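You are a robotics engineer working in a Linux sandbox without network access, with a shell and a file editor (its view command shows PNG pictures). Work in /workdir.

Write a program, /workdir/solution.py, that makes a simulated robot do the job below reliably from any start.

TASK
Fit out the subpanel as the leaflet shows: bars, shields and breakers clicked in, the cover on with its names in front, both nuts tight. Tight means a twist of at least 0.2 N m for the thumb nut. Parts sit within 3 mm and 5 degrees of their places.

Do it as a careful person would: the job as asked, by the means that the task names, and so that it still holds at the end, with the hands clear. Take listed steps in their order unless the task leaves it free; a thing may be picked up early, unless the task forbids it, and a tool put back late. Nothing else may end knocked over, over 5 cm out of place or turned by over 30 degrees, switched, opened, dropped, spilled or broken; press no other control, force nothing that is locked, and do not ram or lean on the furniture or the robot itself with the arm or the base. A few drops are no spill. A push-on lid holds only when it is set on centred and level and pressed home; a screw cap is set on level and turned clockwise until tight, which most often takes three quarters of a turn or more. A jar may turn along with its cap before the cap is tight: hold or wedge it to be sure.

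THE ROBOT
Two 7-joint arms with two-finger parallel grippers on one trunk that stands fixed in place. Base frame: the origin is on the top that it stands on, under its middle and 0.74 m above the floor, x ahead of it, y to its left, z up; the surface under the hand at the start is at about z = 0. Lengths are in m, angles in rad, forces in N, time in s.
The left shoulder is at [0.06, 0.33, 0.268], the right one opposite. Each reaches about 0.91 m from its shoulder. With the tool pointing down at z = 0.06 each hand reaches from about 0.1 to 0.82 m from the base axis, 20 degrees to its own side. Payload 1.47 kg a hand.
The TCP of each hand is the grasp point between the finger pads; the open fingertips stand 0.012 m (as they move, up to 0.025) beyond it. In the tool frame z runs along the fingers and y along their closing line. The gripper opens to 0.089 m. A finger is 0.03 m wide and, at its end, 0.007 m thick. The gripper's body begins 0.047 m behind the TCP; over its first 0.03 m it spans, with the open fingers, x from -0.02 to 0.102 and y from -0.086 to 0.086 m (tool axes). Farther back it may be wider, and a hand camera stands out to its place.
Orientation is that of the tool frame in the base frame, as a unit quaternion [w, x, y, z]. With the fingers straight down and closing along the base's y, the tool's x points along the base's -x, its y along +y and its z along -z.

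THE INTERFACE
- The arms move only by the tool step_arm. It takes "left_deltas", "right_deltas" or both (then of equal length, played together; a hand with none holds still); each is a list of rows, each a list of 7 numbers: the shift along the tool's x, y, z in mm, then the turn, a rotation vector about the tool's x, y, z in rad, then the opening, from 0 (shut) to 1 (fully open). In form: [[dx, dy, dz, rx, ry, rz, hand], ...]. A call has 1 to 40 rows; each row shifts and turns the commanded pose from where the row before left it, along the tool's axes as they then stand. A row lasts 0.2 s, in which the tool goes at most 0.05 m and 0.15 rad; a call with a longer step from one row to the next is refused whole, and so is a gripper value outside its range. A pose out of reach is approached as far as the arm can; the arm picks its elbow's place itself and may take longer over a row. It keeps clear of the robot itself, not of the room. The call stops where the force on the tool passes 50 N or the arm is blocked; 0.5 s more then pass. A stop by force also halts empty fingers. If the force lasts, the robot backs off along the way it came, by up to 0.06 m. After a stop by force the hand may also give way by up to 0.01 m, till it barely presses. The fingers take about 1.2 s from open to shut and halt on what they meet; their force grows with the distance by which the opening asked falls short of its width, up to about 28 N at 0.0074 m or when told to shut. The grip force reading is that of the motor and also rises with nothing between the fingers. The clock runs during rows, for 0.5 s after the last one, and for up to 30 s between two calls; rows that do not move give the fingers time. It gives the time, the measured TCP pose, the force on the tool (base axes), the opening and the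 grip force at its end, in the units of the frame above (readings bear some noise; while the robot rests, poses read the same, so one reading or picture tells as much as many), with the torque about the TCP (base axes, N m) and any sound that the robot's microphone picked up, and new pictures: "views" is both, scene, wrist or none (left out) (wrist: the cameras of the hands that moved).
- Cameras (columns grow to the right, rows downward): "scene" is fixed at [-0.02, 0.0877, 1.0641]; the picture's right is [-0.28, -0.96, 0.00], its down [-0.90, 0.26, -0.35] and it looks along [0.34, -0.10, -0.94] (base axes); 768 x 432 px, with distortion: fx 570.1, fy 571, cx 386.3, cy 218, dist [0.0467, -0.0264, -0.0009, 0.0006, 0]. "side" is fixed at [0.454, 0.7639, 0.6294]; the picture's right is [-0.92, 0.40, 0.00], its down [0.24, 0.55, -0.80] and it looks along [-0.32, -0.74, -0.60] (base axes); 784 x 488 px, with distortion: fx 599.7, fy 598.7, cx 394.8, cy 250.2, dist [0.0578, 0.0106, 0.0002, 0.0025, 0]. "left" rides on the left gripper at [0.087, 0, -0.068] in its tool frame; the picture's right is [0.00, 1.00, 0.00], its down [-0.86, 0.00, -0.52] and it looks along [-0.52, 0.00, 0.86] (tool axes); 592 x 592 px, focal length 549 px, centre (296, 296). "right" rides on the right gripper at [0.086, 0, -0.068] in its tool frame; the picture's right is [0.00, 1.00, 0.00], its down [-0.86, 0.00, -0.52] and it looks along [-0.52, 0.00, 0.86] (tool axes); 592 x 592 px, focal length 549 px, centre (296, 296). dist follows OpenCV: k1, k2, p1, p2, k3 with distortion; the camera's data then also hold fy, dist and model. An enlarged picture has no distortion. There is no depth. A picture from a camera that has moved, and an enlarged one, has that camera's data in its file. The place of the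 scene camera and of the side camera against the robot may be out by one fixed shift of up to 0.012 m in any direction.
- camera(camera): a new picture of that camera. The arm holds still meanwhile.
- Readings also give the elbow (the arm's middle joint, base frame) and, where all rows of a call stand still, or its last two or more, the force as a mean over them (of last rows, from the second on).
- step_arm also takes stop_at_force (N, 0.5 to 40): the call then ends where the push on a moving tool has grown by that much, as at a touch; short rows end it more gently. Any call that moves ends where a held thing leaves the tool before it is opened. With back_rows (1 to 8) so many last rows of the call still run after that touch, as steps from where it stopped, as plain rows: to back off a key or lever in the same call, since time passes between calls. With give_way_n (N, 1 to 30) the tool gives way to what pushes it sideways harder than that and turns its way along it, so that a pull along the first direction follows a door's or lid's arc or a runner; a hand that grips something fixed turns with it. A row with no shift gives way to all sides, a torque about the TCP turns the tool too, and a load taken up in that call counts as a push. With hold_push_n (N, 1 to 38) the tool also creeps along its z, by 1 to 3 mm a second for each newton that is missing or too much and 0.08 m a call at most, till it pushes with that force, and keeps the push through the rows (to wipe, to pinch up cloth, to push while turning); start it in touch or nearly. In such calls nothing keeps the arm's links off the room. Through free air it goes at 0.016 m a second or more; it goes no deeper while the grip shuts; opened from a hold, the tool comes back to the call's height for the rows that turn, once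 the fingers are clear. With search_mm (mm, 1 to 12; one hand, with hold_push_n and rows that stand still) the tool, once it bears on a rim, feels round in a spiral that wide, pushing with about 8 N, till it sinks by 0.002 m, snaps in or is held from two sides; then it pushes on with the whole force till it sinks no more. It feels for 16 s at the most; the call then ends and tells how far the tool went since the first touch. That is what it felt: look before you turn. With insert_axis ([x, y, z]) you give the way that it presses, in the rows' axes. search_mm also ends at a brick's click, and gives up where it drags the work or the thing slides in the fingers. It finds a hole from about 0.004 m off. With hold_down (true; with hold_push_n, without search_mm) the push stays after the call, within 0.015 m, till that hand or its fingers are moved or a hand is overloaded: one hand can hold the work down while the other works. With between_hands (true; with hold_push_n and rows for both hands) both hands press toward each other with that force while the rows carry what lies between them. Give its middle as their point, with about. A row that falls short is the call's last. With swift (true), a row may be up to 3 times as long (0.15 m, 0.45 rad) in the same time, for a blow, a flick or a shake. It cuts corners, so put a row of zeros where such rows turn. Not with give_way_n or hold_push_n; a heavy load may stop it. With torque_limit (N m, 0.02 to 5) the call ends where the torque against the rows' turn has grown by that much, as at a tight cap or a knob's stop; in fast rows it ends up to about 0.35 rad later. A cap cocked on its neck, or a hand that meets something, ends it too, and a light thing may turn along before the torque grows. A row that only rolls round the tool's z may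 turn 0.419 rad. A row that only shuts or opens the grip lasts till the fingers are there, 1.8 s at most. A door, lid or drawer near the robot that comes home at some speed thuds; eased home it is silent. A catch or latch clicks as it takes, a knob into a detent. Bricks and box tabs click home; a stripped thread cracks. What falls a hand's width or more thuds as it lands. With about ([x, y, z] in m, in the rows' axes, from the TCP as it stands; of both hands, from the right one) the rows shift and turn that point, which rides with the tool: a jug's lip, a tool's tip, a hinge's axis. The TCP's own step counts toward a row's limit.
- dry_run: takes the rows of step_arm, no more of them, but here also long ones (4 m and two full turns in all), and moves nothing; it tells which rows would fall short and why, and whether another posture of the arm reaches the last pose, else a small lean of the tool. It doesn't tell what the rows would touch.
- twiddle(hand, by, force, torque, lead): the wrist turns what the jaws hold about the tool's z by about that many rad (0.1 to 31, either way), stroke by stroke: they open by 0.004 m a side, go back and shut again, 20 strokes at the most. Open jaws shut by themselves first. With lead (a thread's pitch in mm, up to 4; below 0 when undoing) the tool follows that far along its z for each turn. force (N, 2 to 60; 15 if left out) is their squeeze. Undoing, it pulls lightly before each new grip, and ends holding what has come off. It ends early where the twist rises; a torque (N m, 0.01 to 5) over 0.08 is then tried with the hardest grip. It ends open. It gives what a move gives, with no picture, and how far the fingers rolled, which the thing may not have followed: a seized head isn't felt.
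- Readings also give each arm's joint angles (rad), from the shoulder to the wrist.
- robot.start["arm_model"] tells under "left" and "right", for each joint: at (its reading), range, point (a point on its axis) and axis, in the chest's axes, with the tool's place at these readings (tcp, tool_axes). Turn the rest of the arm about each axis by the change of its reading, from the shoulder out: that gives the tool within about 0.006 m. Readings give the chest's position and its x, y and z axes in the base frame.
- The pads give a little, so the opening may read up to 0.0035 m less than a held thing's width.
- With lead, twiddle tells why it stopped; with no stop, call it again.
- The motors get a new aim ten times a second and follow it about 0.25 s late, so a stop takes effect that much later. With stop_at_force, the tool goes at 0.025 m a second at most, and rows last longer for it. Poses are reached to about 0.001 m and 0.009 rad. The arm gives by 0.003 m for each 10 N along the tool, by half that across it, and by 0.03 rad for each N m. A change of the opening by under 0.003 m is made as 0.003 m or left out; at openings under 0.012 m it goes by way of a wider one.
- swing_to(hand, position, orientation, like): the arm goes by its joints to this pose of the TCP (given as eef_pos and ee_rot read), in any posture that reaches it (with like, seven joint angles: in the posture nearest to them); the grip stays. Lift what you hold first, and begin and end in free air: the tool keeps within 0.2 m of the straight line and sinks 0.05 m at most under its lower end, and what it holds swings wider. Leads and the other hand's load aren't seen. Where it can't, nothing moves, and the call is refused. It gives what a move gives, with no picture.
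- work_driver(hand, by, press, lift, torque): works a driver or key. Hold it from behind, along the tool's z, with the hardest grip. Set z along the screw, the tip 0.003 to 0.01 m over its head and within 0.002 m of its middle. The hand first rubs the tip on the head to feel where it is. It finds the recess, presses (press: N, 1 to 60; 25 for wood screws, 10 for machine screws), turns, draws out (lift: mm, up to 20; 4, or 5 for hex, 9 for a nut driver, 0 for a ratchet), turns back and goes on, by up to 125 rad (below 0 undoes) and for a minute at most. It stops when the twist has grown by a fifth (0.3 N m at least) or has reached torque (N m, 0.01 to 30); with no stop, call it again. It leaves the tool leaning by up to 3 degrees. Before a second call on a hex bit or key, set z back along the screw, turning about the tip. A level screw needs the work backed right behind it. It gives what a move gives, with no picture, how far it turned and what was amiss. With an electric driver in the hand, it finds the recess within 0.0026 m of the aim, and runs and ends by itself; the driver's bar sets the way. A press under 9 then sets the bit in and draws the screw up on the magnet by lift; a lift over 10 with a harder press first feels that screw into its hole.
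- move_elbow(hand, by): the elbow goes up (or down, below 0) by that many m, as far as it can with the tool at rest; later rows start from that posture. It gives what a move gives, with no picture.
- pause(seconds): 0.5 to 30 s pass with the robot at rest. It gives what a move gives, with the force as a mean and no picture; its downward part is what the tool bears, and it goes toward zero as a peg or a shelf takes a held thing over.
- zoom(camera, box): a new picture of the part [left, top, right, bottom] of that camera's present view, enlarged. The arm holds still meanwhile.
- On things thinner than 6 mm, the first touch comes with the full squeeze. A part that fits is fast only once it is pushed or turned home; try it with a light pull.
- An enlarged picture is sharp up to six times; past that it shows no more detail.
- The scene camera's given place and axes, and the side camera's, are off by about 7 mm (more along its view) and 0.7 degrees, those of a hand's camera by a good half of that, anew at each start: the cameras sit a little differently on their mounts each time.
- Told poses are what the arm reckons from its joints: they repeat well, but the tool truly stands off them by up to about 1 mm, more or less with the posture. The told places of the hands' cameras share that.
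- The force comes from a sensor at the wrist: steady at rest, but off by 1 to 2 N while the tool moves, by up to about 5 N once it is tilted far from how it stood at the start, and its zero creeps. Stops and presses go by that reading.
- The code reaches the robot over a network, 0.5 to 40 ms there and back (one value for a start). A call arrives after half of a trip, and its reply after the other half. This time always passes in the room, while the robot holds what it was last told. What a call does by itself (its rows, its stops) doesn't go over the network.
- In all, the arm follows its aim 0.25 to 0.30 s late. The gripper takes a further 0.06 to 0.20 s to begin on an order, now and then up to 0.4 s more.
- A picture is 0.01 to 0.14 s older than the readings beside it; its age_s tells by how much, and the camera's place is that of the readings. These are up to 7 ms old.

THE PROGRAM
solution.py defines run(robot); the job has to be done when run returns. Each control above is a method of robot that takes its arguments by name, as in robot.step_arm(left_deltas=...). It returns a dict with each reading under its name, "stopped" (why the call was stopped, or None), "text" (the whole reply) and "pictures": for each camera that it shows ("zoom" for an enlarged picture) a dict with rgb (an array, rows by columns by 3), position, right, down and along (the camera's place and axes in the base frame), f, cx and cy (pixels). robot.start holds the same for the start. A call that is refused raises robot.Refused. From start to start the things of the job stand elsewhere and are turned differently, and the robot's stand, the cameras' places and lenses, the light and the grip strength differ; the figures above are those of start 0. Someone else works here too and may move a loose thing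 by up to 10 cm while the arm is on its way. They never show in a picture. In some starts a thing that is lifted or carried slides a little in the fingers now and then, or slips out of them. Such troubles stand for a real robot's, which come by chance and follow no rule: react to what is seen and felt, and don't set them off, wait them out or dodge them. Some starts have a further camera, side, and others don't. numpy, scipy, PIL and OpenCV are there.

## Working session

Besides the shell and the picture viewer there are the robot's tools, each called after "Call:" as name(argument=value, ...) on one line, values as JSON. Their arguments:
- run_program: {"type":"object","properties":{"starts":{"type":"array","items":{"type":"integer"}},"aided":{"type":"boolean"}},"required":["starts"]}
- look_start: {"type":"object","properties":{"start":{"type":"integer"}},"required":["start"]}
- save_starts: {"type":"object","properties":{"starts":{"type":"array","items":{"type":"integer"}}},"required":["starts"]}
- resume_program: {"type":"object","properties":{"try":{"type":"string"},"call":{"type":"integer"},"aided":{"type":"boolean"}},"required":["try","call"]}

Start 0 reads:
time_s: 0.0
left_eef_pos: [0.3899, 0.0364, 0.334]
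left_ee_rot: [0.0, 0.001, 1.0, -0.001]
left_force: [0.1, 0.1, 0.0]
left_torque: [-0.02, 0.02, 0.0]
left_opening: 0.0889
left_finger_force: 0.0
left_joint angles: [0.56, -0.131, 0.155, 1.878, 0.021, 1.391, -2.433]
left_elbow: [0.067, 0.316, 0.565]
right_eef_pos: [0.3957, -0.3588, 0.2901]
right_ee_rot: [0.0, 0.0, 1.0, 0.0]
right_force: [-0.1, -0.1, 0.0]
right_torque: [0.01, -0.02, 0.0]
right_opening: 0.0889
right_finger_force: 0.1
right_joint angles: [-0.944, -0.648, 0.66, 2.3, 0.386, 1.395, 2.679]
right_elbow: [0.002, -0.1951, 0.527]
chest position: [0.0, -0.0001, 0.268]
chest axes: [[1.0, -0.0002, 0.0], [0.0002, 1.0, 0.0], [0.0, 0.0, 1.0]]
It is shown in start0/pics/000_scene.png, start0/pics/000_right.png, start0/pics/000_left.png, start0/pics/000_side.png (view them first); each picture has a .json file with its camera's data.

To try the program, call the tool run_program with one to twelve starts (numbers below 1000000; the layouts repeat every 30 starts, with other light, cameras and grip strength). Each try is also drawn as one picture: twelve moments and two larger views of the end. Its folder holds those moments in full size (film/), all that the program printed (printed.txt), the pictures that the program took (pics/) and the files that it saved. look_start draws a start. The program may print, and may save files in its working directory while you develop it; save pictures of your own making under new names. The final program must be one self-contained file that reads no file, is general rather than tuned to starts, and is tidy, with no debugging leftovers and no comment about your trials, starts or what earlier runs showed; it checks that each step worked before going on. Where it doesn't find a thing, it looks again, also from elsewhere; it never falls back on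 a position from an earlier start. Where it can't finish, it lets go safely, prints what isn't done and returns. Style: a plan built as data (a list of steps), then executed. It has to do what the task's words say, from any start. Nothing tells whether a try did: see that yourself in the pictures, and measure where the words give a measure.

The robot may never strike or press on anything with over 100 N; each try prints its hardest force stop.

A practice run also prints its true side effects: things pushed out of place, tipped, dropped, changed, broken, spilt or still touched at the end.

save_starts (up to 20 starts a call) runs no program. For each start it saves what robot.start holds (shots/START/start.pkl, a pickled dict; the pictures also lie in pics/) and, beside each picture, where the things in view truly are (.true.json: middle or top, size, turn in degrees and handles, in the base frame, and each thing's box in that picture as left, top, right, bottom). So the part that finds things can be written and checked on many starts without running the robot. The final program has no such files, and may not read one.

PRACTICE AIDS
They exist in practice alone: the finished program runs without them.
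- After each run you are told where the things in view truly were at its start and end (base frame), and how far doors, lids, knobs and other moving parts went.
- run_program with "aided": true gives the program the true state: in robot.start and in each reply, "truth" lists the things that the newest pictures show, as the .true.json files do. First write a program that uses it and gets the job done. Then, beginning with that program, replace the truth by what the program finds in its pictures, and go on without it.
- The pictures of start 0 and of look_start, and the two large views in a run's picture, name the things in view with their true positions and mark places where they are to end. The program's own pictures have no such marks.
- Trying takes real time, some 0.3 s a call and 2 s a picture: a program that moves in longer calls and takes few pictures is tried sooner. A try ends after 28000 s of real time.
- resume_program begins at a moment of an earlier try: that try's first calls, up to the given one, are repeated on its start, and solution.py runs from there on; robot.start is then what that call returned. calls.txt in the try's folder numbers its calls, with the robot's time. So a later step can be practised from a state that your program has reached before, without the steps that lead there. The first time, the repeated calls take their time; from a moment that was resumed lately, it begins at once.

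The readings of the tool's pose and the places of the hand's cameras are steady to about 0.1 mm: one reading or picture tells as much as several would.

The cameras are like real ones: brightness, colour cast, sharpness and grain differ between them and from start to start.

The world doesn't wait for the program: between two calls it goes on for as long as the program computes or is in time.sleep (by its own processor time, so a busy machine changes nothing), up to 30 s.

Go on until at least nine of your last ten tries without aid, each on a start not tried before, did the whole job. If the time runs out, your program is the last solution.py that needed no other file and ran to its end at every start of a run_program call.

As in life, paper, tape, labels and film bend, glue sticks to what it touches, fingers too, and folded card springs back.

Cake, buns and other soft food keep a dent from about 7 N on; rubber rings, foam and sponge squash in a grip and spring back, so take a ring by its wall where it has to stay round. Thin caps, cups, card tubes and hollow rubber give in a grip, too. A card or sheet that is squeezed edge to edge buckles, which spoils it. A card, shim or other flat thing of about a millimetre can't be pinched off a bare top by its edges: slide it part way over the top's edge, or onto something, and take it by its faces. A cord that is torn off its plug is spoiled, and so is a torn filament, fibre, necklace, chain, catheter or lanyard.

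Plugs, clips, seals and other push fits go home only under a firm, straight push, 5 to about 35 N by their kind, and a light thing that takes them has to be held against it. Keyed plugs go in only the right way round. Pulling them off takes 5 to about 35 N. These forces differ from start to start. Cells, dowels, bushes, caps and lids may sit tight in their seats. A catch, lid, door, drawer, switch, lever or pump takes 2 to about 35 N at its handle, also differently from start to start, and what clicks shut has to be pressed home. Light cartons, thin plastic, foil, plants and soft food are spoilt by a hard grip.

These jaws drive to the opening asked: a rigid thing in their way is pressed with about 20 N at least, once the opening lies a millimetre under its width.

```bash
cd /workdir; ls -laR . | head -50; nproc; free -g; python3 -c "import cv2, scipy, numpy; print(cv2.__version__, scipy.__version__, numpy.__version__)"
```

```text
.:
total 16
drwxr-xr-x  4 agent agent 4096 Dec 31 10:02 .
drwxr-xr-x 22 root  root  4096 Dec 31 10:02 ..
drwxr-xr-x  2 agent agent 4096 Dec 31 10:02 pics
drwxr-xr-x  3 agent agent 4096 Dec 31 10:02 start0

./pics:
total 8
drwxr-xr-x 2 agent agent 4096 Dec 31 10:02 .
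drwxr-xr-x 4 agent agent 4096 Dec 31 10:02 ..

./start0:
total 12
drwxr-xr-x 3 agent agent 4096 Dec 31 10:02 .
drwxr-xr-x 4 agent agent 4096 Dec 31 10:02 ..
drwxr-xr-x 2 agent agent 4096 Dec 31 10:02 pics

./start0/pics:
total 2004
drwxr-xr-x 2 agent agent   4096 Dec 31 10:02 .
drwxr-xr-x 3 agent agent   4096 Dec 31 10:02 ..
-rw-r--r-- 1 agent agent    193 Jan  1  1970 000_left.json
-rw-r--r-- 1 agent agent 549512 Jan  1  1970 000_left.png
-rw-r--r-- 1 agent agent    196 Jan  1  1970 000_right.json
-rw-r--r-- 1 agent agent 416055 Jan  1  1970 000_right.png
-rw-r--r-- 1 agent agent    276 Jan  1  1970 000_scene.json
-rw-r--r-- 1 agent agent 468595 Jan  1  1970 000_scene.png
-rw-r--r-- 1 agent agent    273 Jan  1  1970 000_side.json
-rw-r--r-- 1 agent agent 582430 Jan  1  1970 000_side.png
2
               total        used        free      shared  buff/cache   available
Mem:               3           0           3           0           0           3
Swap:              0           0           0
4.12.0 1.16.1 2.3.5
```

View /workdir/start0/pics/000_scene.png

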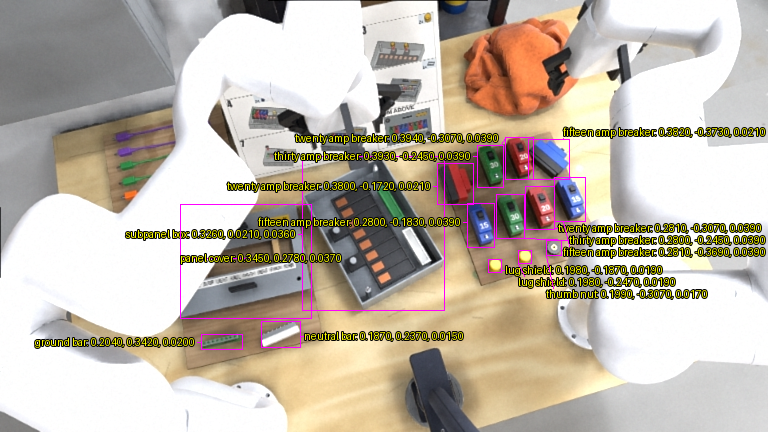

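View /workdir/start0/pics/000_right.png

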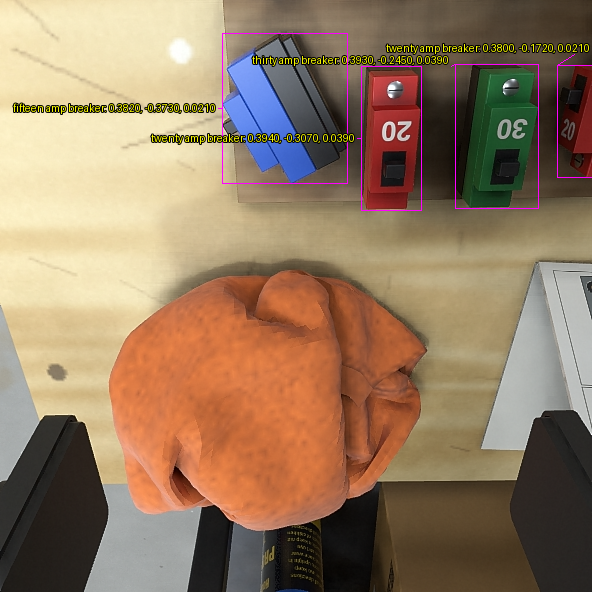

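View /workdir/start0/pics/000_left.png

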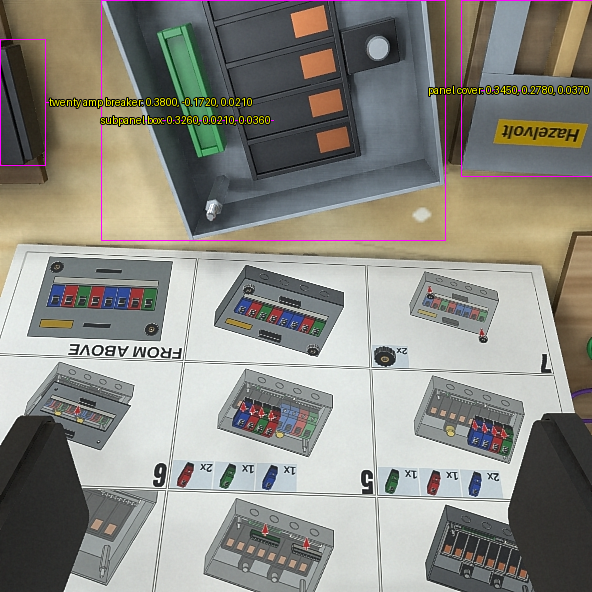

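View /workdir/start0/pics/000_side.png

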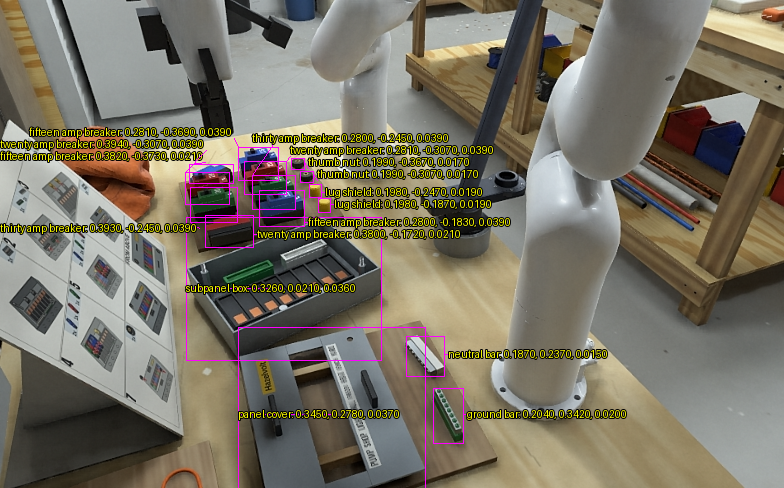

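Call:
save_starts(starts=[0,1,2,3,4,5,6,7,8,9,10,11,12,13,14,15,16,17,18,19])

```text
shots/0: start.pkl, pics/000_scene.true.json, pics/000_right.true.json, pics/000_left.true.json, pics/000_side.true.json
shots/1: start.pkl, pics/000_scene.true.json, pics/000_right.true.json, pics/000_left.true.json, pics/000_side.true.json
shots/2: start.pkl, pics/000_scene.true.json, pics/000_right.true.json, pics/000_left.true.json, pics/000_side.true.json
shots/3: start.pkl, pics/000_scene.true.json, pics/000_right.true.json, pics/000_left.true.json, pics/000_side.true.json
shots/4: start.pkl, pics/000_scene.true.json, pics/000_right.true.json, pics/000_left.true.json, pics/000_side.true.json
shots/5: start.pkl, pics/000_scene.true.json, pics/000_right.true.json, pics/000_left.true.json, pics/000_side.true.json
shots/6: start.pkl, pics/000_scene.true.json, pics/000_right.true.json, pics/000_left.true.json, pics/000_side.true.json
shots/7: start.pkl, pics/000_scene.true.json, pics/000_right.true.json, pics/000_left.true.json, pics/000_side.true.json
shots/8: start.pkl, pics/000_scene.true.json, pics/000_right.true.json, pics/000_left.true.json, pics/000_side.true.json
shots/9: start.pkl, pics/000_scene.true.json, pics/000_right.true.json, pics/000_left.true.json, pics/000_side.true.json
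shots/10: start.pkl, pics/000_scene.true.json, pics/000_right.true.json, pics/000_left.true.json, pics/000_side.true.json
shots/11: start.pkl, pics/000_scene.true.json, pics/000_right.true.json, pics/000_left.true.json, pics/000_side.true.json
shots/12: start.pkl, pics/000_scene.true.json, pics/000_right.true.json, pics/000_left.true.json, pics/000_side.true.json
shots/13: start.pkl, pics/000_scene.true.json, pics/000_right.true.json, pics/000_left.true.json, pics/000_side.true.json
shots/14: start.pkl, pics/000_scene.true.json, pics/000_right.true.json, pics/000_left.true.json, pics/000_side.true.json
shots/15: start.pkl, pics/000_scene.true.json, pics/000_right.true.json, pics/000_left.true.json, pics/000_side.true.json
shots/16: start.pkl, pics/000_scene.true.json, pics/000_right.true.json, pics/000_left.true.json, pics/000_side.true.json
shots/17: start.pkl, pics/000_scene.true.json, pics/000_right.true.json, pics/000_left.true.json, pics/000_side.true.json
shots/18: start.pkl, pics/000_scene.true.json, pics/000_right.true.json, pics/000_left.true.json, pics/000_side.true.json
shots/19: start.pkl, pics/000_scene.true.json, pics/000_right.true.json, pics/000_left.true.json, pics/000_side.true.json
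```

```bash
cd /workdir; cat start0/pics/*.json; ls -R shots | head -40
```

```text
{"position": [0.3032, 0.0363, 0.4023], "right": [0.0, 1.0, -0.0019], "down": [0.8559, 0.0009, 0.5172], "along": [0.5172, -0.0016, -0.8558], "f": 548.8, "cx": 296.0, "cy": 296.0, "age_s": 0.046}{"position": [0.3087, -0.3577, 0.3585], "right": [-0.0007, 1.0, 0.0001], "down": [0.8561, 0.0005, 0.5169], "along": [0.5169, 0.0003, -0.8561], "f": 548.8, "cx": 296.0, "cy": 296.0, "age_s": 0.026}{"position": [-0.02, 0.0877, 1.0641], "right": [-0.2819, -0.9595, 0.0], "down": [-0.8986, 0.264, -0.3505], "along": [0.3363, -0.0988, -0.9366], "f": 570.1, "cx": 386.3, "cy": 218.0, "fy": 571.0, "dist": [0.0467, -0.0264, -0.0009, 0.0006, 0], "model": "radial", "age_s": 0.049}{"position": [0.454, 0.7639, 0.6294], "right": [-0.9184, 0.3957, 0.0], "down": [0.236, 0.5478, -0.8026], "along": [-0.3176, -0.7371, -0.5965], "f": 599.7, "cx": 394.8, "cy": 250.2, "fy": 598.7, "dist": [0.0578, 0.0106, 0.0002, 0.0025, 0], "model": "radial", "age_s": 0.044}shots:
0
1
10
11
12
13
14
15
16
17
18
19
2
3
4
5
6
7
8
9

shots/0:
pics
start.pkl

shots/0/pics:
000_left.json
000_left.png
000_left.true.json
000_right.json
000_right.png
000_right.true.json
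000_scene.json
000_scene.png
000_scene.true.json
000_side.json
000_side.png
000_side.true.json
```

Call:
save_starts(starts=[20,21,22,23,24,25,26,27,28,29])

```text
shots/20: start.pkl, pics/000_scene.true.json, pics/000_right.true.json, pics/000_left.true.json, pics/000_side.true.json
shots/21: start.pkl, pics/000_scene.true.json, pics/000_right.true.json, pics/000_left.true.json, pics/000_side.true.json
shots/22: start.pkl, pics/000_scene.true.json, pics/000_right.true.json, pics/000_left.true.json, pics/000_side.true.json
shots/23: start.pkl, pics/000_scene.true.json, pics/000_right.true.json, pics/000_left.true.json, pics/000_side.true.json
shots/24: start.pkl, pics/000_scene.true.json, pics/000_right.true.json, pics/000_left.true.json, pics/000_side.true.json
shots/25: start.pkl, pics/000_scene.true.json, pics/000_right.true.json, pics/000_left.true.json, pics/000_side.true.json
shots/26: start.pkl, pics/000_scene.true.json, pics/000_right.true.json, pics/000_left.true.json, pics/000_side.true.json
shots/27: start.pkl, pics/000_scene.true.json, pics/000_right.true.json, pics/000_left.true.json, pics/000_side.true.json
shots/28: start.pkl, pics/000_scene.true.json, pics/000_right.true.json, pics/000_left.true.json, pics/000_side.true.json
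shots/29: start.pkl, pics/000_scene.true.json, pics/000_right.true.json, pics/000_left.true.json, pics/000_side.true.json
```

```bash
cd /workdir; cat shots/0/pics/000_scene.true.json; echo; python3 -c "
import pickle
d=pickle.load(open('shots/0/start.pkl','rb'))
for k,v in d.items():
    if k=='pictures':
        for c,p in v.items(): print(c,{a:(b if a!='rgb' else b.shape) for a,b in p.items()})
    else: print(k,v)
"
```

```text
{"time_s": 0.0, "things": [{"name": "subpanel box", "centre": [0.326, 0.021, 0.036], "size": [0.245, 0.175, 0.072], "yaw": 13.0, "tilt": 0, "foot_top_z": [0.0, 0.072], "box": [302, 156, 444, 310]}, {"name": "panel cover", "centre": [0.345, 0.278, 0.037], "size": [0.245, 0.175, 0.023], "yaw": -93.0, "tilt": 0, "foot_top_z": [0.025, 0.048], "box": [180, 204, 311, 318]}, {"name": "neutral bar", "centre": [0.187, 0.237, 0.015], "size": [0.07, 0.011, 0.021], "yaw": 97.0, "tilt": 90, "foot_top_z": [0.009, 0.02], "box": [261, 321, 300, 347]}, {"name": "ground bar", "centre": [0.204, 0.342, 0.02], "size": [0.07, 0.011, 0.021], "yaw": -93.0, "tilt": 0, "foot_top_z": [0.009, 0.03], "box": [201, 334, 242, 349]}, {"name": "lug shield", "centre": [0.198, -0.187, 0.019], "size": [0.022, 0.022, 0.02], "yaw": -90.0, "tilt": 0, "foot_top_z": [0.009, 0.029], "box": [488, 259, 501, 272]}, {"name": "lug shield", "centre": [0.198, -0.247, 0.019], "size": [0.022, 0.022, 0.02], "yaw": -90.0, "tilt": 0, "foot_top_z": [0.009, 0.029], "box": [518, 250, 531, 263]}, {"name": "thirty amp breaker", "centre": [0.393, -0.245, 0.039], "size": [0.025, 0.076, 0.06], "yaw": -90.0, "tilt": 0, "foot_top_z": [0.009, 0.069], "box": [477, 145, 503, 187]}, {"name": "twenty amp breaker", "centre": [0.281, -0.307, 0.039], "size": [0.025, 0.076, 0.06], "yaw": -90.0, "tilt": 0, "foot_top_z":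 [0.009, 0.069], "box": [525, 186, 554, 229]}, {"name": "fifteen amp breaker", "centre": [0.382, -0.373, 0.021], "size": [0.025, 0.076, 0.06], "yaw": 101.0, "tilt": 90, "foot_top_z": [0.009, 0.034], "box": [528, 139, 569, 179]}, {"name": "fifteen amp breaker", "centre": [0.28, -0.183, 0.039], "size": [0.025, 0.076, 0.06], "yaw": -90.0, "tilt": 0, "foot_top_z": [0.009, 0.069], "box": [467, 203, 494, 247]}, {"name": "twenty amp breaker", "centre": [0.38, -0.172, 0.021], "size": [0.025, 0.076, 0.06], "yaw": 76.0, "tilt": 90, "foot_top_z": [0.009, 0.034], "box": [437, 163, 473, 204]}, {"name": "thirty amp breaker", "centre": [0.28, -0.245, 0.039], "size": [0.025, 0.076, 0.06], "yaw": -90.0, "tilt": 0, "foot_top_z": [0.009, 0.069], "box": [496, 194, 524, 238]}, {"name": "twenty amp breaker", "centre": [0.394, -0.307, 0.039], "size": [0.025, 0.076, 0.06], "yaw": -90.0, "tilt": 0, "foot_top_z": [0.009, 0.069], "box": [505, 137, 533, 179]}, {"name": "fifteen amp breaker", "centre": [0.281, -0.369, 0.039], "size": [0.025, 0.076, 0.06], "yaw": -90.0, "tilt": 0, "foot_top_z": [0.009, 0.069], "box": [554, 177, 585, 221]}, {"name": "thumb nut", "centre": [0.199, -0.307, 0.017], "size": [0.027, 0.027, 0.016], "yaw": -90.0, "tilt": 0, "foot_top_z": [0.009, 0.025], "box": [546, 240, 561, 255]}, {"name": "thumb nut", "centre": [0.199, -0.367, 0.017], "size": [0.027, 0.027, 0.016], "yaw": -90.0, "tilt": 0, "foot_top_z": [0.009, 0.025]}]}
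stopped None
text time_s: 0.0
left_eef_pos: [0.3899, 0.0364, 0.334]
left_ee_rot: [0.0, 0.001, 1.0, -0.001]
left_force: [0.1, 0.1, 0.0]
left_torque: [-0.02, 0.02, 0.0]
left_opening: 0.0889
left_finger_force: 0.0
left_joint angles: [0.56, -0.131, 0.155, 1.878, 0.021, 1.391, -2.433]
left_elbow: [0.067, 0.316, 0.565]
right_eef_pos: [0.3957, -0.3588, 0.2901]
right_ee_rot: [0.0, 0.0, 1.0, 0.0]
right_force: [-0.1, -0.1, 0.0]
right_torque: [0.01, -0.02, 0.0]
right_opening: 0.0889
right_finger_force: 0.1
right_joint angles: [-0.944, -0.648, 0.66, 2.3, 0.386, 1.395, 2.679]
right_elbow: [0.002, -0.1951, 0.527]
chest position: [0.0, -0.0001, 0.268]
chest axes: [[1.0, -0.0002, 0.0], [0.0002, 1.0, 0.0], [0.0, 0.0, 1.0]]
time_s 0.0
left_eef_pos [0.3899, 0.0364, 0.334]
left_ee_rot [0.0, 0.001, 1.0, -0.001]
left_force [0.1, 0.1, 0.0]
left_torque [-0.02, 0.02, 0.0]
left_opening 0.0889
left_finger_force 0.0
left_joint angles [0.56, -0.131, 0.155, 1.878, 0.021, 1.391, -2.433]
left_elbow [0.067, 0.316, 0.565]
right_eef_pos [0.3957, -0.3588, 0.2901]
right_ee_rot [0.0, 0.0, 1.0, 0.0]
right_force [-0.1, -0.1, 0.0]
right_torque [0.01, -0.02, 0.0]
right_opening 0.0889
right_finger_force 0.1
right_joint angles [-0.944, -0.648, 0.66, 2.3, 0.386, 1.395, 2.679]
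right_elbow [0.002, -0.1951, 0.527]
chest position [0.0, -0.0001, 0.268]
chest axes [[1.0, -0.0002, 0.0], [0.0002, 1.0, 0.0], [0.0, 0.0, 1.0]]
scene {'position': array([-0.02  ,  0.0877,  1.0641]), 'right': array([-0.2819, -0.9595,  0.    ]), 'down': array([-0.8986,  0.264 , -0.3505]), 'along': array([ 0.3363, -0.0988, -0.9366]), 'f': 570.1, 'cx': 386.3, 'cy': 218.0, 'fy': 571.0, 'dist': array([ 0.0467, -0.0264, -0.0009,  0.0006,  0.    ]), 'model': 'radial', 'age_s': 0.049, 'rgb': (432, 768, 3)}
right {'position': array([ 0.3087, -0.3577,  0.3585]), 'right': array([-7.e-04,  1.e+00,  1.e-04]), 'down': array([8.561e-01, 5.000e-04, 5.169e-01]), 'along': array([ 5.169e-01,  3.000e-04, -8.561e-01]), 'f': 548.8, 'cx': 296.0, 'cy': 296.0, 'age_s': 0.026, 'rgb': (592, 592, 3)}
left {'position': array([0.3032, 0.0363, 0.4023]), 'right': array([ 0.    ,  1.    , -0.0019]), 'down': array([0.8559, 0.0009, 0.5172]), 'along': array([ 0.5172, -0.0016, -0.8558]), 'f': 548.8, 'cx': 296.0, 'cy': 296.0, 'age_s': 0.046, 'rgb': (592, 592, 3)}
side {'position': array([0.454 , 0.7639, 0.6294]), 'right': array([-0.9184,  0.3957,  0.    ]), 'down': array([ 0.236 ,  0.5478, -0.8026]), 'along': array([-0.3176, -0.7371, -0.5965]), 'f': 599.7, 'cx': 394.8, 'cy': 250.2, 'fy': 598.7, 'dist': array([0.0578, 0.0106, 0.0002, 0.0025, 0.    ]), 'model': 'radial', 'age_s': 0.044, 'rgb': (488, 784, 3)}
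arm_model {'left': {'at': [0.55938, -0.13055, 0.15446, 1.87815, 0.02129, 1.39103, -2.43334], 'range': [[-3.05433, 3.05433], [-2.02458, 2.05949], [-3.05433, 3.05433], [-0.05236, 3.15905], [-3.05433, 3.05433], [-1.65806, 3.10669], [-3.05433, 3.05433]], 'point': [[0.06, 0.33, 0.0], [0.06, 0.33, 0.0], [0.0277, 0.3502, 0.2905], [0.067, 0.3161, 0.2973], [0.3322, 0.0865, 0.3128], [0.3322, 0.0865, 0.3128], [0.39, 0.0368, 0.2159]], 'axis': [[0.0, 0.0, -1.0], [0.5307, 0.8475, 0.0], [0.1103, -0.0691, -0.9915], [0.6538, 0.7564, 0.02], [-0.7469, 0.6408, 0.1775], [0.651, 0.7591, -0.0009], [-0.0005, 0.0016, 1.0]], 'slides': [False, False, False, False, False, False, False], 'tcp': [0.39, 0.0366, 0.0661], 'tool_axes': [[-1.0, 0.0007, -0.0005], [0.0007, 1.0, -0.0016], [0.0005, -0.0016, -1.0]]}, 'right': {'at': [-0.94387, -0.64804, 0.65886, 2.30104, 0.38519, 1.39365, 2.67978], 'range': [[-3.05433, 3.05433], [-2.02458, 2.05949], [-3.05433, 3.05433], [-0.05236, 3.15905], [-3.05433, 3.05433], [-1.65806, 3.10669], [-3.05433, 3.05433]], 'point': [[0.06, -0.33, 0.0], [0.06, -0.33, 0.0], [-0.0438, -0.1868, 0.2336], [0.0017, -0.1947, 0.2587], [0.3278, -0.3246, 0.269], [0.3278, -0.3246, 0.269], [0.3958, -0.3585, 0.172]], 'axis': [[0.0, 0.0, 1.0], [0.8099, 0.5866, 0.0], [-0.3541, 0.4889, 0.7972], [0.354, 0.8591, -0.3696], [0.8811, -0.4389, -0.1763], [0.4459, 0.8951, 0.0004], [0.0001, 0.0004, -1.0]], 'slides': [False, False, False, False, False, False, False], 'tcp': [0.3958, -0.3584, 0.0222], 'tool_axes': [[-1.0, 0.0003, -0.0001], [0.0003, 1.0, 0.0004], [0.0001, 0.0004, -1.0]]}}
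```

```bash
cd /workdir; mkdir -p dev view; cat > dev/montage.py <<'E'
import sys, cv2, numpy as np
def montage(files, cols, scale=1.0, labels=None):
    ims=[]
    for i,f in enumerate(files):
        im=cv2.imread(f) if isinstance(f,str) else f
        im=cv2.resize(im,None,fx=scale,fy=scale,interpolation=cv2.INTER_AREA if scale<1 else cv2.INTER_CUBIC)
        if labels: cv2.putText(im,str(labels[i]),(5,20),cv2.FONT_HERSHEY_SIMPLEX,0.7,(0,0,255),2)
        ims.append(im)
    h=max(i.shape[0] for i in ims); w=max(i.shape[1] for i in ims)
    rows=(len(ims)+cols-1)//cols
    out=np.zeros((rows*h,cols*w,3),np.uint8)
    for k,im in enumerate(ims):
        out[(k//cols)*h:(k//cols)*h+im.shape[0],(k%cols)*w:(k%cols)*w+im.shape[1]]=im
    return out
if __name__=='__main__':
    out,cols,scale=sys.argv[1],int(sys.argv[2]),float(sys.argv[3])
    cv2.imwrite(out,montage(sys.argv[4:],cols,scale))
E
python3 -c "
import sys; sys.path.insert(0,'dev')
from montage import *
for b in range(0,30,6):
    s=list(range(b,b+6))
    cv2.imwrite(f'view/scenes_{b}.jpg',montage([f'shots/{i}/pics/000_scene.png' for i in s],2,1.0,s))
"
python3 - <<'E'
import json,glob
for s in range(30):
    th={}
    for c in ['scene','side','left','right']:
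        try: d=json.load(open(f'/workdir/shots/{s}/pics/000_{c}.true.json'))
        except: continue
        for t in d['things']:
            th[(t['name'],tuple(t['centre']))]=t
    out=[]
    for (n,c),t in sorted(th.items()):
        if n in('subpanel box','panel cover','neutral bar','ground bar'):
            out.append(f"{n[:6]} {c[0]:.2f},{c[1]:.2f} y{t['yaw']:.0f} t{t['tilt']}")
    br=[t for (n,c),t in th.items() if 'breaker' in n]
    print(s,' | '.join(out), 'br',len(br),sum(t['tilt']!=0 for t in br), 'n',len(th))
E
```

```text
0 ground 0.20,0.34 y-93 t0 | neutra 0.19,0.24 y97 t90 | panel  0.34,0.28 y-93 t0 | subpan 0.33,0.02 y13 t0 br 8 2 n 16
1 ground 0.19,0.36 y-85 t0 | neutra 0.18,0.23 y-174 t90 | panel  0.34,0.32 y-85 t0 | subpan 0.30,0.01 y-95 t0 br 8 1 n 16
2 ground 0.19,0.45 y83 t90 | neutra 0.20,0.35 y-84 t0 | panel  0.34,0.42 y-84 t0 | subpan 0.36,0.12 y87 t0 br 8 3 n 16
3 ground 0.22,0.36 y-89 t0 | neutra 0.22,0.25 y-89 t0 | panel  0.36,0.30 y-89 t0 | subpan 0.27,0.01 y115 t0 br 8 0 n 16
4 ground 0.20,0.36 y-25 t90 | neutra 0.21,0.25 y-93 t0 | panel  0.36,0.30 y-93 t0 | subpan 0.30,0.01 y-165 t0 br 8 1 n 16
5 ground 0.20,0.37 y119 t90 | neutra 0.19,0.25 y-89 t0 | panel  0.34,0.30 y-89 t0 | subpan 0.27,0.04 y167 t0 br 8 3 n 16
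6 ground 0.20,0.37 y-117 t90 | neutra 0.19,0.27 y-89 t0 | panel  0.34,0.33 y-89 t0 | subpan 0.28,0.05 y-90 t0 br 8 0 n 16
7 ground 0.21,0.40 y-91 t0 | neutra 0.19,0.29 y6 t90 | panel  0.35,0.34 y-91 t0 | subpan 0.33,0.11 y-176 t0 br 8 1 n 16
8 ground 0.22,0.35 y-67 t90 | neutra 0.22,0.25 y-91 t0 | panel  0.36,0.30 y-91 t0 | subpan 0.29,0.01 y-103 t0 br 8 2 n 16
9 ground 0.21,0.26 y-95 t0 | neutra 0.20,0.15 y-95 t0 | panel  0.35,0.19 y-95 t0 | subpan 0.29,-0.09 y-15 t0 br 8 0 n 16
10 ground 0.22,0.35 y-59 t90 | neutra 0.22,0.26 y106 t90 | panel  0.37,0.30 y-92 t0 | subpan 0.29,-0.02 y-4 t0 br 8 2 n 16
11 ground 0.21,0.46 y-93 t0 | neutra 0.20,0.33 y40 t90 | panel  0.36,0.40 y-93 t0 | subpan 0.32,0.10 y-103 t0 br 8 0 n 16
12 ground 0.23,0.35 y-90 t0 | neutra 0.23,0.24 y-90 t0 | panel  0.38,0.30 y-90 t0 | subpan 0.33,0.01 y134 t0 br 8 3 n 16
13 ground 0.22,0.37 y-90 t0 | neutra 0.22,0.26 y-90 t0 | panel  0.36,0.31 y-90 t0 | subpan 0.33,0.04 y173 t0 br 8 0 n 16
14 ground 0.23,0.39 y-88 t0 | neutra 0.23,0.28 y-88 t0 | panel  0.37,0.34 y-88 t0 | subpan 0.31,0.07 y-91 t0 br 8 2 n 16
15 ground 0.20,0.47 y-86 t0 | neutra 0.21,0.36 y-86 t0 | panel  0.35,0.42 y-86 t0 | subpan 0.30,0.13 y-1 t0 br 8 2 n 16
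16 ground 0.19,0.42 y-87 t0 | neutra 0.20,0.31 y-87 t0 | panel  0.34,0.37 y-87 t0 | subpan 0.29,0.07 y12 t0 br 8 0 n 16
17 ground 0.20,0.33 y-79 t0 | neutra 0.20,0.21 y157 t90 | panel  0.35,0.31 y-79 t0 | subpan 0.27,-0.06 y177 t0 br 8 1 n 16
18 ground 0.22,0.34 y-96 t0 | neutra 0.20,0.21 y26 t90 | panel  0.36,0.27 y-96 t0 | subpan 0.27,-0.02 y176 t0 br 8 0 n 16
19 ground 0.21,0.32 y-91 t0 | neutra 0.19,0.22 y81 t90 | panel  0.35,0.26 y-91 t0 | subpan 0.34,-0.01 y8 t0 br 8 1 n 16
20 ground 0.21,0.41 y-93 t0 | neutra 0.19,0.30 y178 t90 | panel  0.35,0.35 y-93 t0 | subpan 0.34,0.05 y99 t0 br 8 1 n 16
21 ground 0.19,0.43 y-85 t0 | neutra 0.20,0.32 y-85 t0 | panel  0.34,0.39 y-85 t0 | subpan 0.33,0.14 y-178 t0 br 8 1 n 16
22 ground 0.21,0.32 y-156 t90 | neutra 0.22,0.23 y-79 t0 | panel  0.35,0.31 y-79 t0 | subpan 0.28,-0.03 y-177 t0 br 8 2 n 16
23 ground 0.21,0.35 y-87 t0 | neutra 0.20,0.25 y47 t90 | panel  0.36,0.31 y-87 t0 | subpan 0.32,0.02 y-83 t0 br 8 0 n 16
24 ground 0.19,0.37 y50 t90 | neutra 0.20,0.24 y-90 t0 | panel  0.34,0.30 y-90 t0 | subpan 0.31,0.03 y-86 t0 br 8 2 n 16
25 ground 0.20,0.32 y-55 t90 | neutra 0.22,0.23 y-90 t0 | panel  0.36,0.29 y-90 t0 | subpan 0.32,0.01 y18 t0 br 8 0 n 16
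26 ground 0.23,0.37 y-129 t90 | neutra 0.22,0.25 y-90 t0 | panel  0.36,0.30 y-90 t0 | subpan 0.35,0.02 y74 t0 br 8 1 n 16
27 ground 0.18,0.47 y143 t90 | neutra 0.18,0.34 y-87 t0 | panel  0.33,0.41 y-87 t0 | subpan 0.32,0.11 y26 t0 br 8 0 n 16
28 ground 0.23,0.24 y51 t90 | neutra 0.22,0.14 y-87 t0 | panel  0.36,0.21 y-87 t0 | subpan 0.29,-0.08 y-90 t0 br 8 2 n 16
29 ground 0.20,0.35 y-87 t0 | neutra 0.21,0.22 y-51 t90 | panel  0.34,0.30 y-87 t0 | subpan 0.34,0.03 y3 t0 br 8 1 n 16
```

View /workdir/view/scenes_0.jpg

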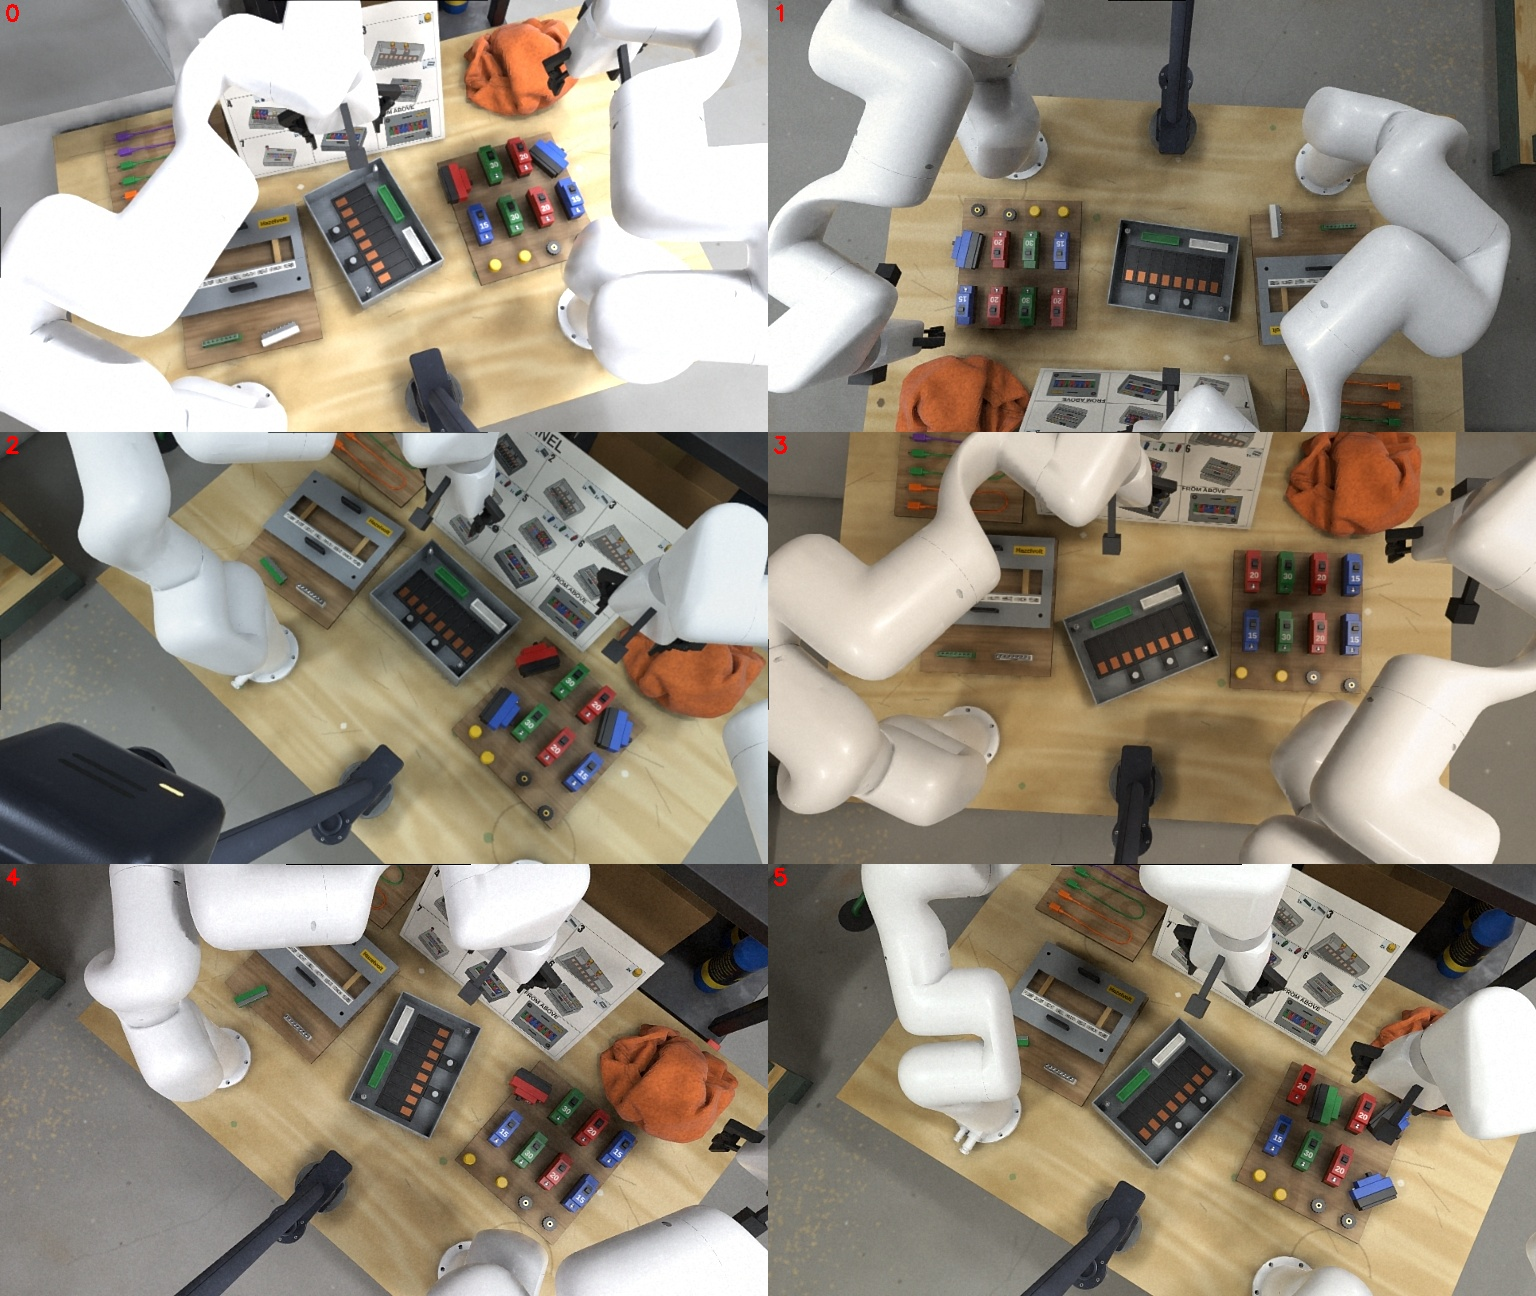

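```bash
cd /workdir; cat > dev/lib0.py <<'E'
import numpy as np, cv2, pickle
from scipy.spatial.transform import Rotation as Rot

def quat_R(q): return Rot.from_quat([q[1],q[2],q[3],q[0]]).as_matrix()
def R_quat(R):
    q=Rot.from_matrix(R).as_quat(); return [float(q[3]),float(q[0]),float(q[1]),float(q[2])]
def Rz(a): return Rot.from_rotvec([0,0,a]).as_matrix()
def Ry(a): return Rot.from_rotvec([0,a,0]).as_matrix()
def Rx(a): return Rot.from_rotvec([a,0,0]).as_matrix()
DOWN=np.diag([-1.,1,-1])
rad=np.radians
class Arm:
    def __init__(s,robot,name):
        s.r=robot; s.n=name; s.last=robot.start
        s.p=np.array(robot.start[name+'_eef_pos']); s.R=quat_R(robot.start[name+'_ee_rot']); s.g=min(1,robot.start[name+'_opening']/0.0889)
    def meas(s): return np.array(s.last[s.n+'_eef_pos']),quat_R(s.last[s.n+'_ee_rot'])
    def move(s,p=None,R=None,g=None,step=0.04,turn=0.14,wait=0,**kw):
        p=s.p if p is None else np.array(p,float); R=s.R if R is None else R
        if g is not None: s.g=float(np.clip(g/0.0889,0,1))
        rv=Rot.from_matrix(s.R.T@R).as_rotvec(); d=p-s.p
        n=max(1,int(np.ceil(max(np.linalg.norm(d)/step,np.linalg.norm(rv)/turn))))
        rows=[];Rc=s.R
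        for i in range(n):
            rows.append([*map(float,Rc.T@d/n*1000),*map(float,rv/n),s.g]); Rc=Rc@Rot.from_rotvec(rv/n).as_matrix()
        rows+=[[0,0,0,0,0,0,s.g]]*wait
        for i in range(0,len(rows),40):
            s.last=s.r.step_arm(**{s.n+'_deltas':rows[i:i+40]},**kw)
            if s.last['stopped']: break
        s.p,s.R=p,R
        mp,mR=s.meas()
        print(s.n,'t',s.last['time_s'],'goal',p.round(4),'err',((mp-p)*1000).round(1),np.degrees(Rot.from_matrix(mR@R.T).as_rotvec()).round(2),'F',s.last[s.n+'_force'],'op',s.last[s.n+'_opening'],s.last[s.n+'_finger_force'],'q',s.last[s.n+'_joint angles'],s.last['stopped'],s.last.get('sound'))
        if s.last['stopped']: s.p,s.R=mp,mR
        return s.last
E
cat dev/lib0.py > solution.py; cat >> solution.py <<'E'
def run(robot):
    L=Arm(robot,'left'); R=Arm(robot,'right')
    box=[t for t in robot.start['truth'] if t['name']=='subpanel box'][0] if isinstance(robot.start['truth'],list) else None
    print(robot.start['truth'])
    y=box['centre'][1]
    r=L.move([0.38,y,0.46],Ry(rad(-15))@DOWN)
    print(r['text'])
    r=robot.camera(camera='left'); print(r['text'], r.keys())
    for b in [(50,50,300,300),(290,50,540,300),(50,280,300,530),(290,280,540,530)]:
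        r=robot.zoom(camera='left',box=list(b))
    print({k:(v if k!='rgb' else v.shape) for k,v in r['pictures']['zoom'].items()})
E
```

```text
(no output)
```

Call:
run_program(starts=[0], aided=true)

```text
start 0: the program ran to its end; ended at 2 s after 6 calls; force stops 0; side effects: none; picture: runs/003_start0/film.png
truly, at the start (base frame, m): subpanel box middle [0.326, 0.021, 0.036], turned 13.0 degrees; panel cover middle [0.345, 0.278, 0.037], turned -93.0 degrees; neutral bar middle [0.187, 0.237, 0.015], turned 97.0 degrees; ground bar middle [0.204, 0.342, 0.02], turned -93.0 degrees; lug shield middle [0.198, -0.187, 0.019], turned -90.0 degrees; lug shield middle [0.198, -0.247, 0.019], turned -90.0 degrees; thirty amp breaker middle [0.393, -0.245, 0.039], turned -90.0 degrees; twenty amp breaker middle [0.281, -0.307, 0.039], turned -90.0 degrees; fifteen amp breaker middle [0.382, -0.373, 0.021], turned 101.0 degrees; fifteen amp breaker middle [0.28, -0.183, 0.039], turned -90.0 degrees; twenty amp breaker middle [0.38, -0.172, 0.021], turned 76.0 degrees; thirty amp breaker middle [0.28, -0.245, 0.039], turned -90.0 degrees; twenty amp breaker middle [0.394, -0.307, 0.039], turned -90.0 degrees; fifteen amp breaker middle [0.281, -0.369, 0.039], turned -90.0 degrees; thumb nut middle [0.199, -0.307, 0.017], turned -90.0 degrees; thumb nut middle [0.199, -0.367, 0.017], turned -90.0 degrees
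truly, at the end (base frame, m): subpanel box middle [0.326, 0.021, 0.036], turned 13.0 degrees; panel cover middle [0.345, 0.278, 0.037], turned -93.0 degrees; neutral bar middle [0.187, 0.237, 0.015], turned 97.0 degrees; ground bar middle [0.204, 0.342, 0.02], turned -93.0 degrees; lug shield middle [0.198, -0.187, 0.019], turned -90.0 degrees; lug shield middle [0.198, -0.247, 0.019], turned -90.0 degrees; thirty amp breaker middle [0.393, -0.245, 0.039], turned -90.0 degrees; twenty amp breaker middle [0.281, -0.307, 0.039], turned -90.0 degrees; fifteen amp breaker middle [0.382, -0.373, 0.021], turned 101.0 degrees; fifteen amp breaker middle [0.28, -0.183, 0.039], turned -90.0 degrees; twenty amp breaker middle [0.38, -0.172, 0.021], turned 76.0 degrees; thirty amp breaker middle [0.28, -0.245, 0.039], turned -90.0 degrees; twenty amp breaker middle [0.394, -0.307, 0.039], turned -90.0 degrees; fifteen amp breaker middle [0.281, -0.369, 0.039], turned -90.0 degrees; thumb nut middle [0.199, -0.307, 0.017], turned -90.0 degrees; thumb nut middle [0.199, -0.367, 0.017], turned -90.0 degrees
'yaw': -90.0, 'tilt': 0, 'foot_top_z': [0.009, 0.069]}, {'name': 'fifteen amp breaker', 'centre': [0.382, -0.373, 0.021], 'size': [0.025, 0.076, 0.06], 'yaw': 101.0, 'tilt': 90, 'foot_top_z': [0.009, 0.034]}, {'name': 'fifteen amp breaker', 'centre': [0.28, -0.183, 0.039], 'size': [0.025, 0.076, 0.06], 'yaw': -90.0, 'tilt': 0, 'foot_top_z': [0.009, 0.069]}, {'name': 'twenty amp breaker', 'centre': [0.38, -0.172, 0.021], 'size': [0.025, 0.076, 0.06], 'yaw': 76.0, 'tilt': 90, 'foot_top_z': [0.009, 0.034]}, {'name': 'thirty amp breaker', 'centre': [0.28, -0.245, 0.039], 'size': [0.025, 0.076, 0.06], 'yaw': -90.0, 'tilt': 0, 'foot_top_z': [0.009, 0.069]}, {'name': 'twenty amp breaker',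 'centre': [0.394, -0.307, 0.039], 'size': [0.025, 0.076, 0.06], 'yaw': -90.0, 'tilt': 0, 'foot_top_z': [0.009, 0.069]}, {'name': 'fifteen amp breaker', 'centre': [0.281, -0.369, 0.039], 'size': [0.025, 0.076, 0.06], 'yaw': -90.0, 'tilt': 0, 'foot_top_z': [0.009, 0.069]}, {'name': 'thumb nut', 'centre': [0.199, -0.307, 0.017], 'size': [0.027, 0.027, 0.016], 'yaw': -90.0, 'tilt': 0, 'foot_top_z': [0.009, 0.025]}, {'name': 'thumb nut', 'centre': [0.199, -0.367, 0.017], 'size': [0.027, 0.027, 0.016], 'yaw': -90.0, 'tilt': 0, 'foot_top_z': [0.009, 0.025]}]
left t 1.5 goal [0.38  0.021 0.46 ] err [0.1 0.  0.7] [0.11 0.05 0.01] F [0.0, 0.0, 0.0] op 0.0889 0.1 q [0.59, -0.194, 0.243, 1.63, -0.148, 1.524, -2.314] None None
time_s: 1.5
left_eef_pos: [0.3801, 0.021, 0.4607]
left_ee_rot: [0.13, 0.0, 0.991, 0.001]
left_force: [0.0, 0.0, 0.0]
left_torque: [0.01, 0.0, 0.0]
left_opening: 0.0889
left_finger_force: 0.1
left_joint angles: [0.59, -0.194, 0.243, 1.63, -0.148, 1.524, -2.314]
left_elbow: [0.0479, 0.3231, 0.5649]
right_eef_pos: [0.3957, -0.3588, 0.2901]
right_ee_rot: [0.0, 0.0, 1.0, 0.0]
right_force: [-0.1, 0.0, 0.0]
right_torque: [0.0, -0.01, 0.0]
right_opening: 0.0889
right_finger_force: 0.1
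right_joint angles: [-0.944, -0.648, 0.658, 2.302, 0.386, 1.395, 2.679]
right_elbow: [0.002, -0.1951, 0.527]
left joints allow a turn about the tool's z of: [0.698, -6.283]
chest position: [0.0, -0.0001, 0.268]
chest axes: [[1.0, 0.0, 0.0], [0.0, 1.0, 0.0], [0.0, 0.0, 1.0]]
taken dict_keys(['stopped', 'text', 'taken', 'truth', 'pictures'])
{'position': array([0.2792, 0.0206, 0.504 ]), 'right': array([-0.0021,  1.    ,  0.0019]), 'down': array([6.941e-01, 1.000e-04, 7.199e-01]), 'along': array([ 0.7199,  0.0028, -0.6941]), 'f': 1299.7, 'cx': 14.2, 'cy': 37.9, 'age_s': 0.043, 'rgb': (592, 592, 3)}
```

```bash
cd /workdir; ls runs/003_start0 runs/003_start0/pics; cat runs/003_start0/calls.txt | cut -c1-200; python3 - <<'E'
import sys; sys.path.insert(0,'dev')
from montage import *
import glob
f=sorted(glob.glob('runs/003_start0/pics/*zoom*.png'))
ims=[cv2.rotate(cv2.imread(x),cv2.ROTATE_180) for x in f][::-1]
cv2.imwrite('view/a.jpg',montage(ims,2),[cv2.IMWRITE_JPEG_QUALITY,92])
E
```

```text
runs/003_start0:
calls.txt
film
film.png
pics
printed.txt
solution.py

runs/003_start0/pics:
000_left.json
000_left.png
000_right.json
000_right.png
000_scene.json
000_scene.png
000_side.json
000_side.png
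002_left.json
002_left.png
003_zoom.json
003_zoom.png
004_zoom.json
004_zoom.png
005_zoom.json
005_zoom.png
006_zoom.json
006_zoom.png
1 1.5 s step_arm
2 1.6 s camera
3 1.6 s zoom
4 1.7 s zoom
5 1.7 s zoom
6 1.8 s zoom
```

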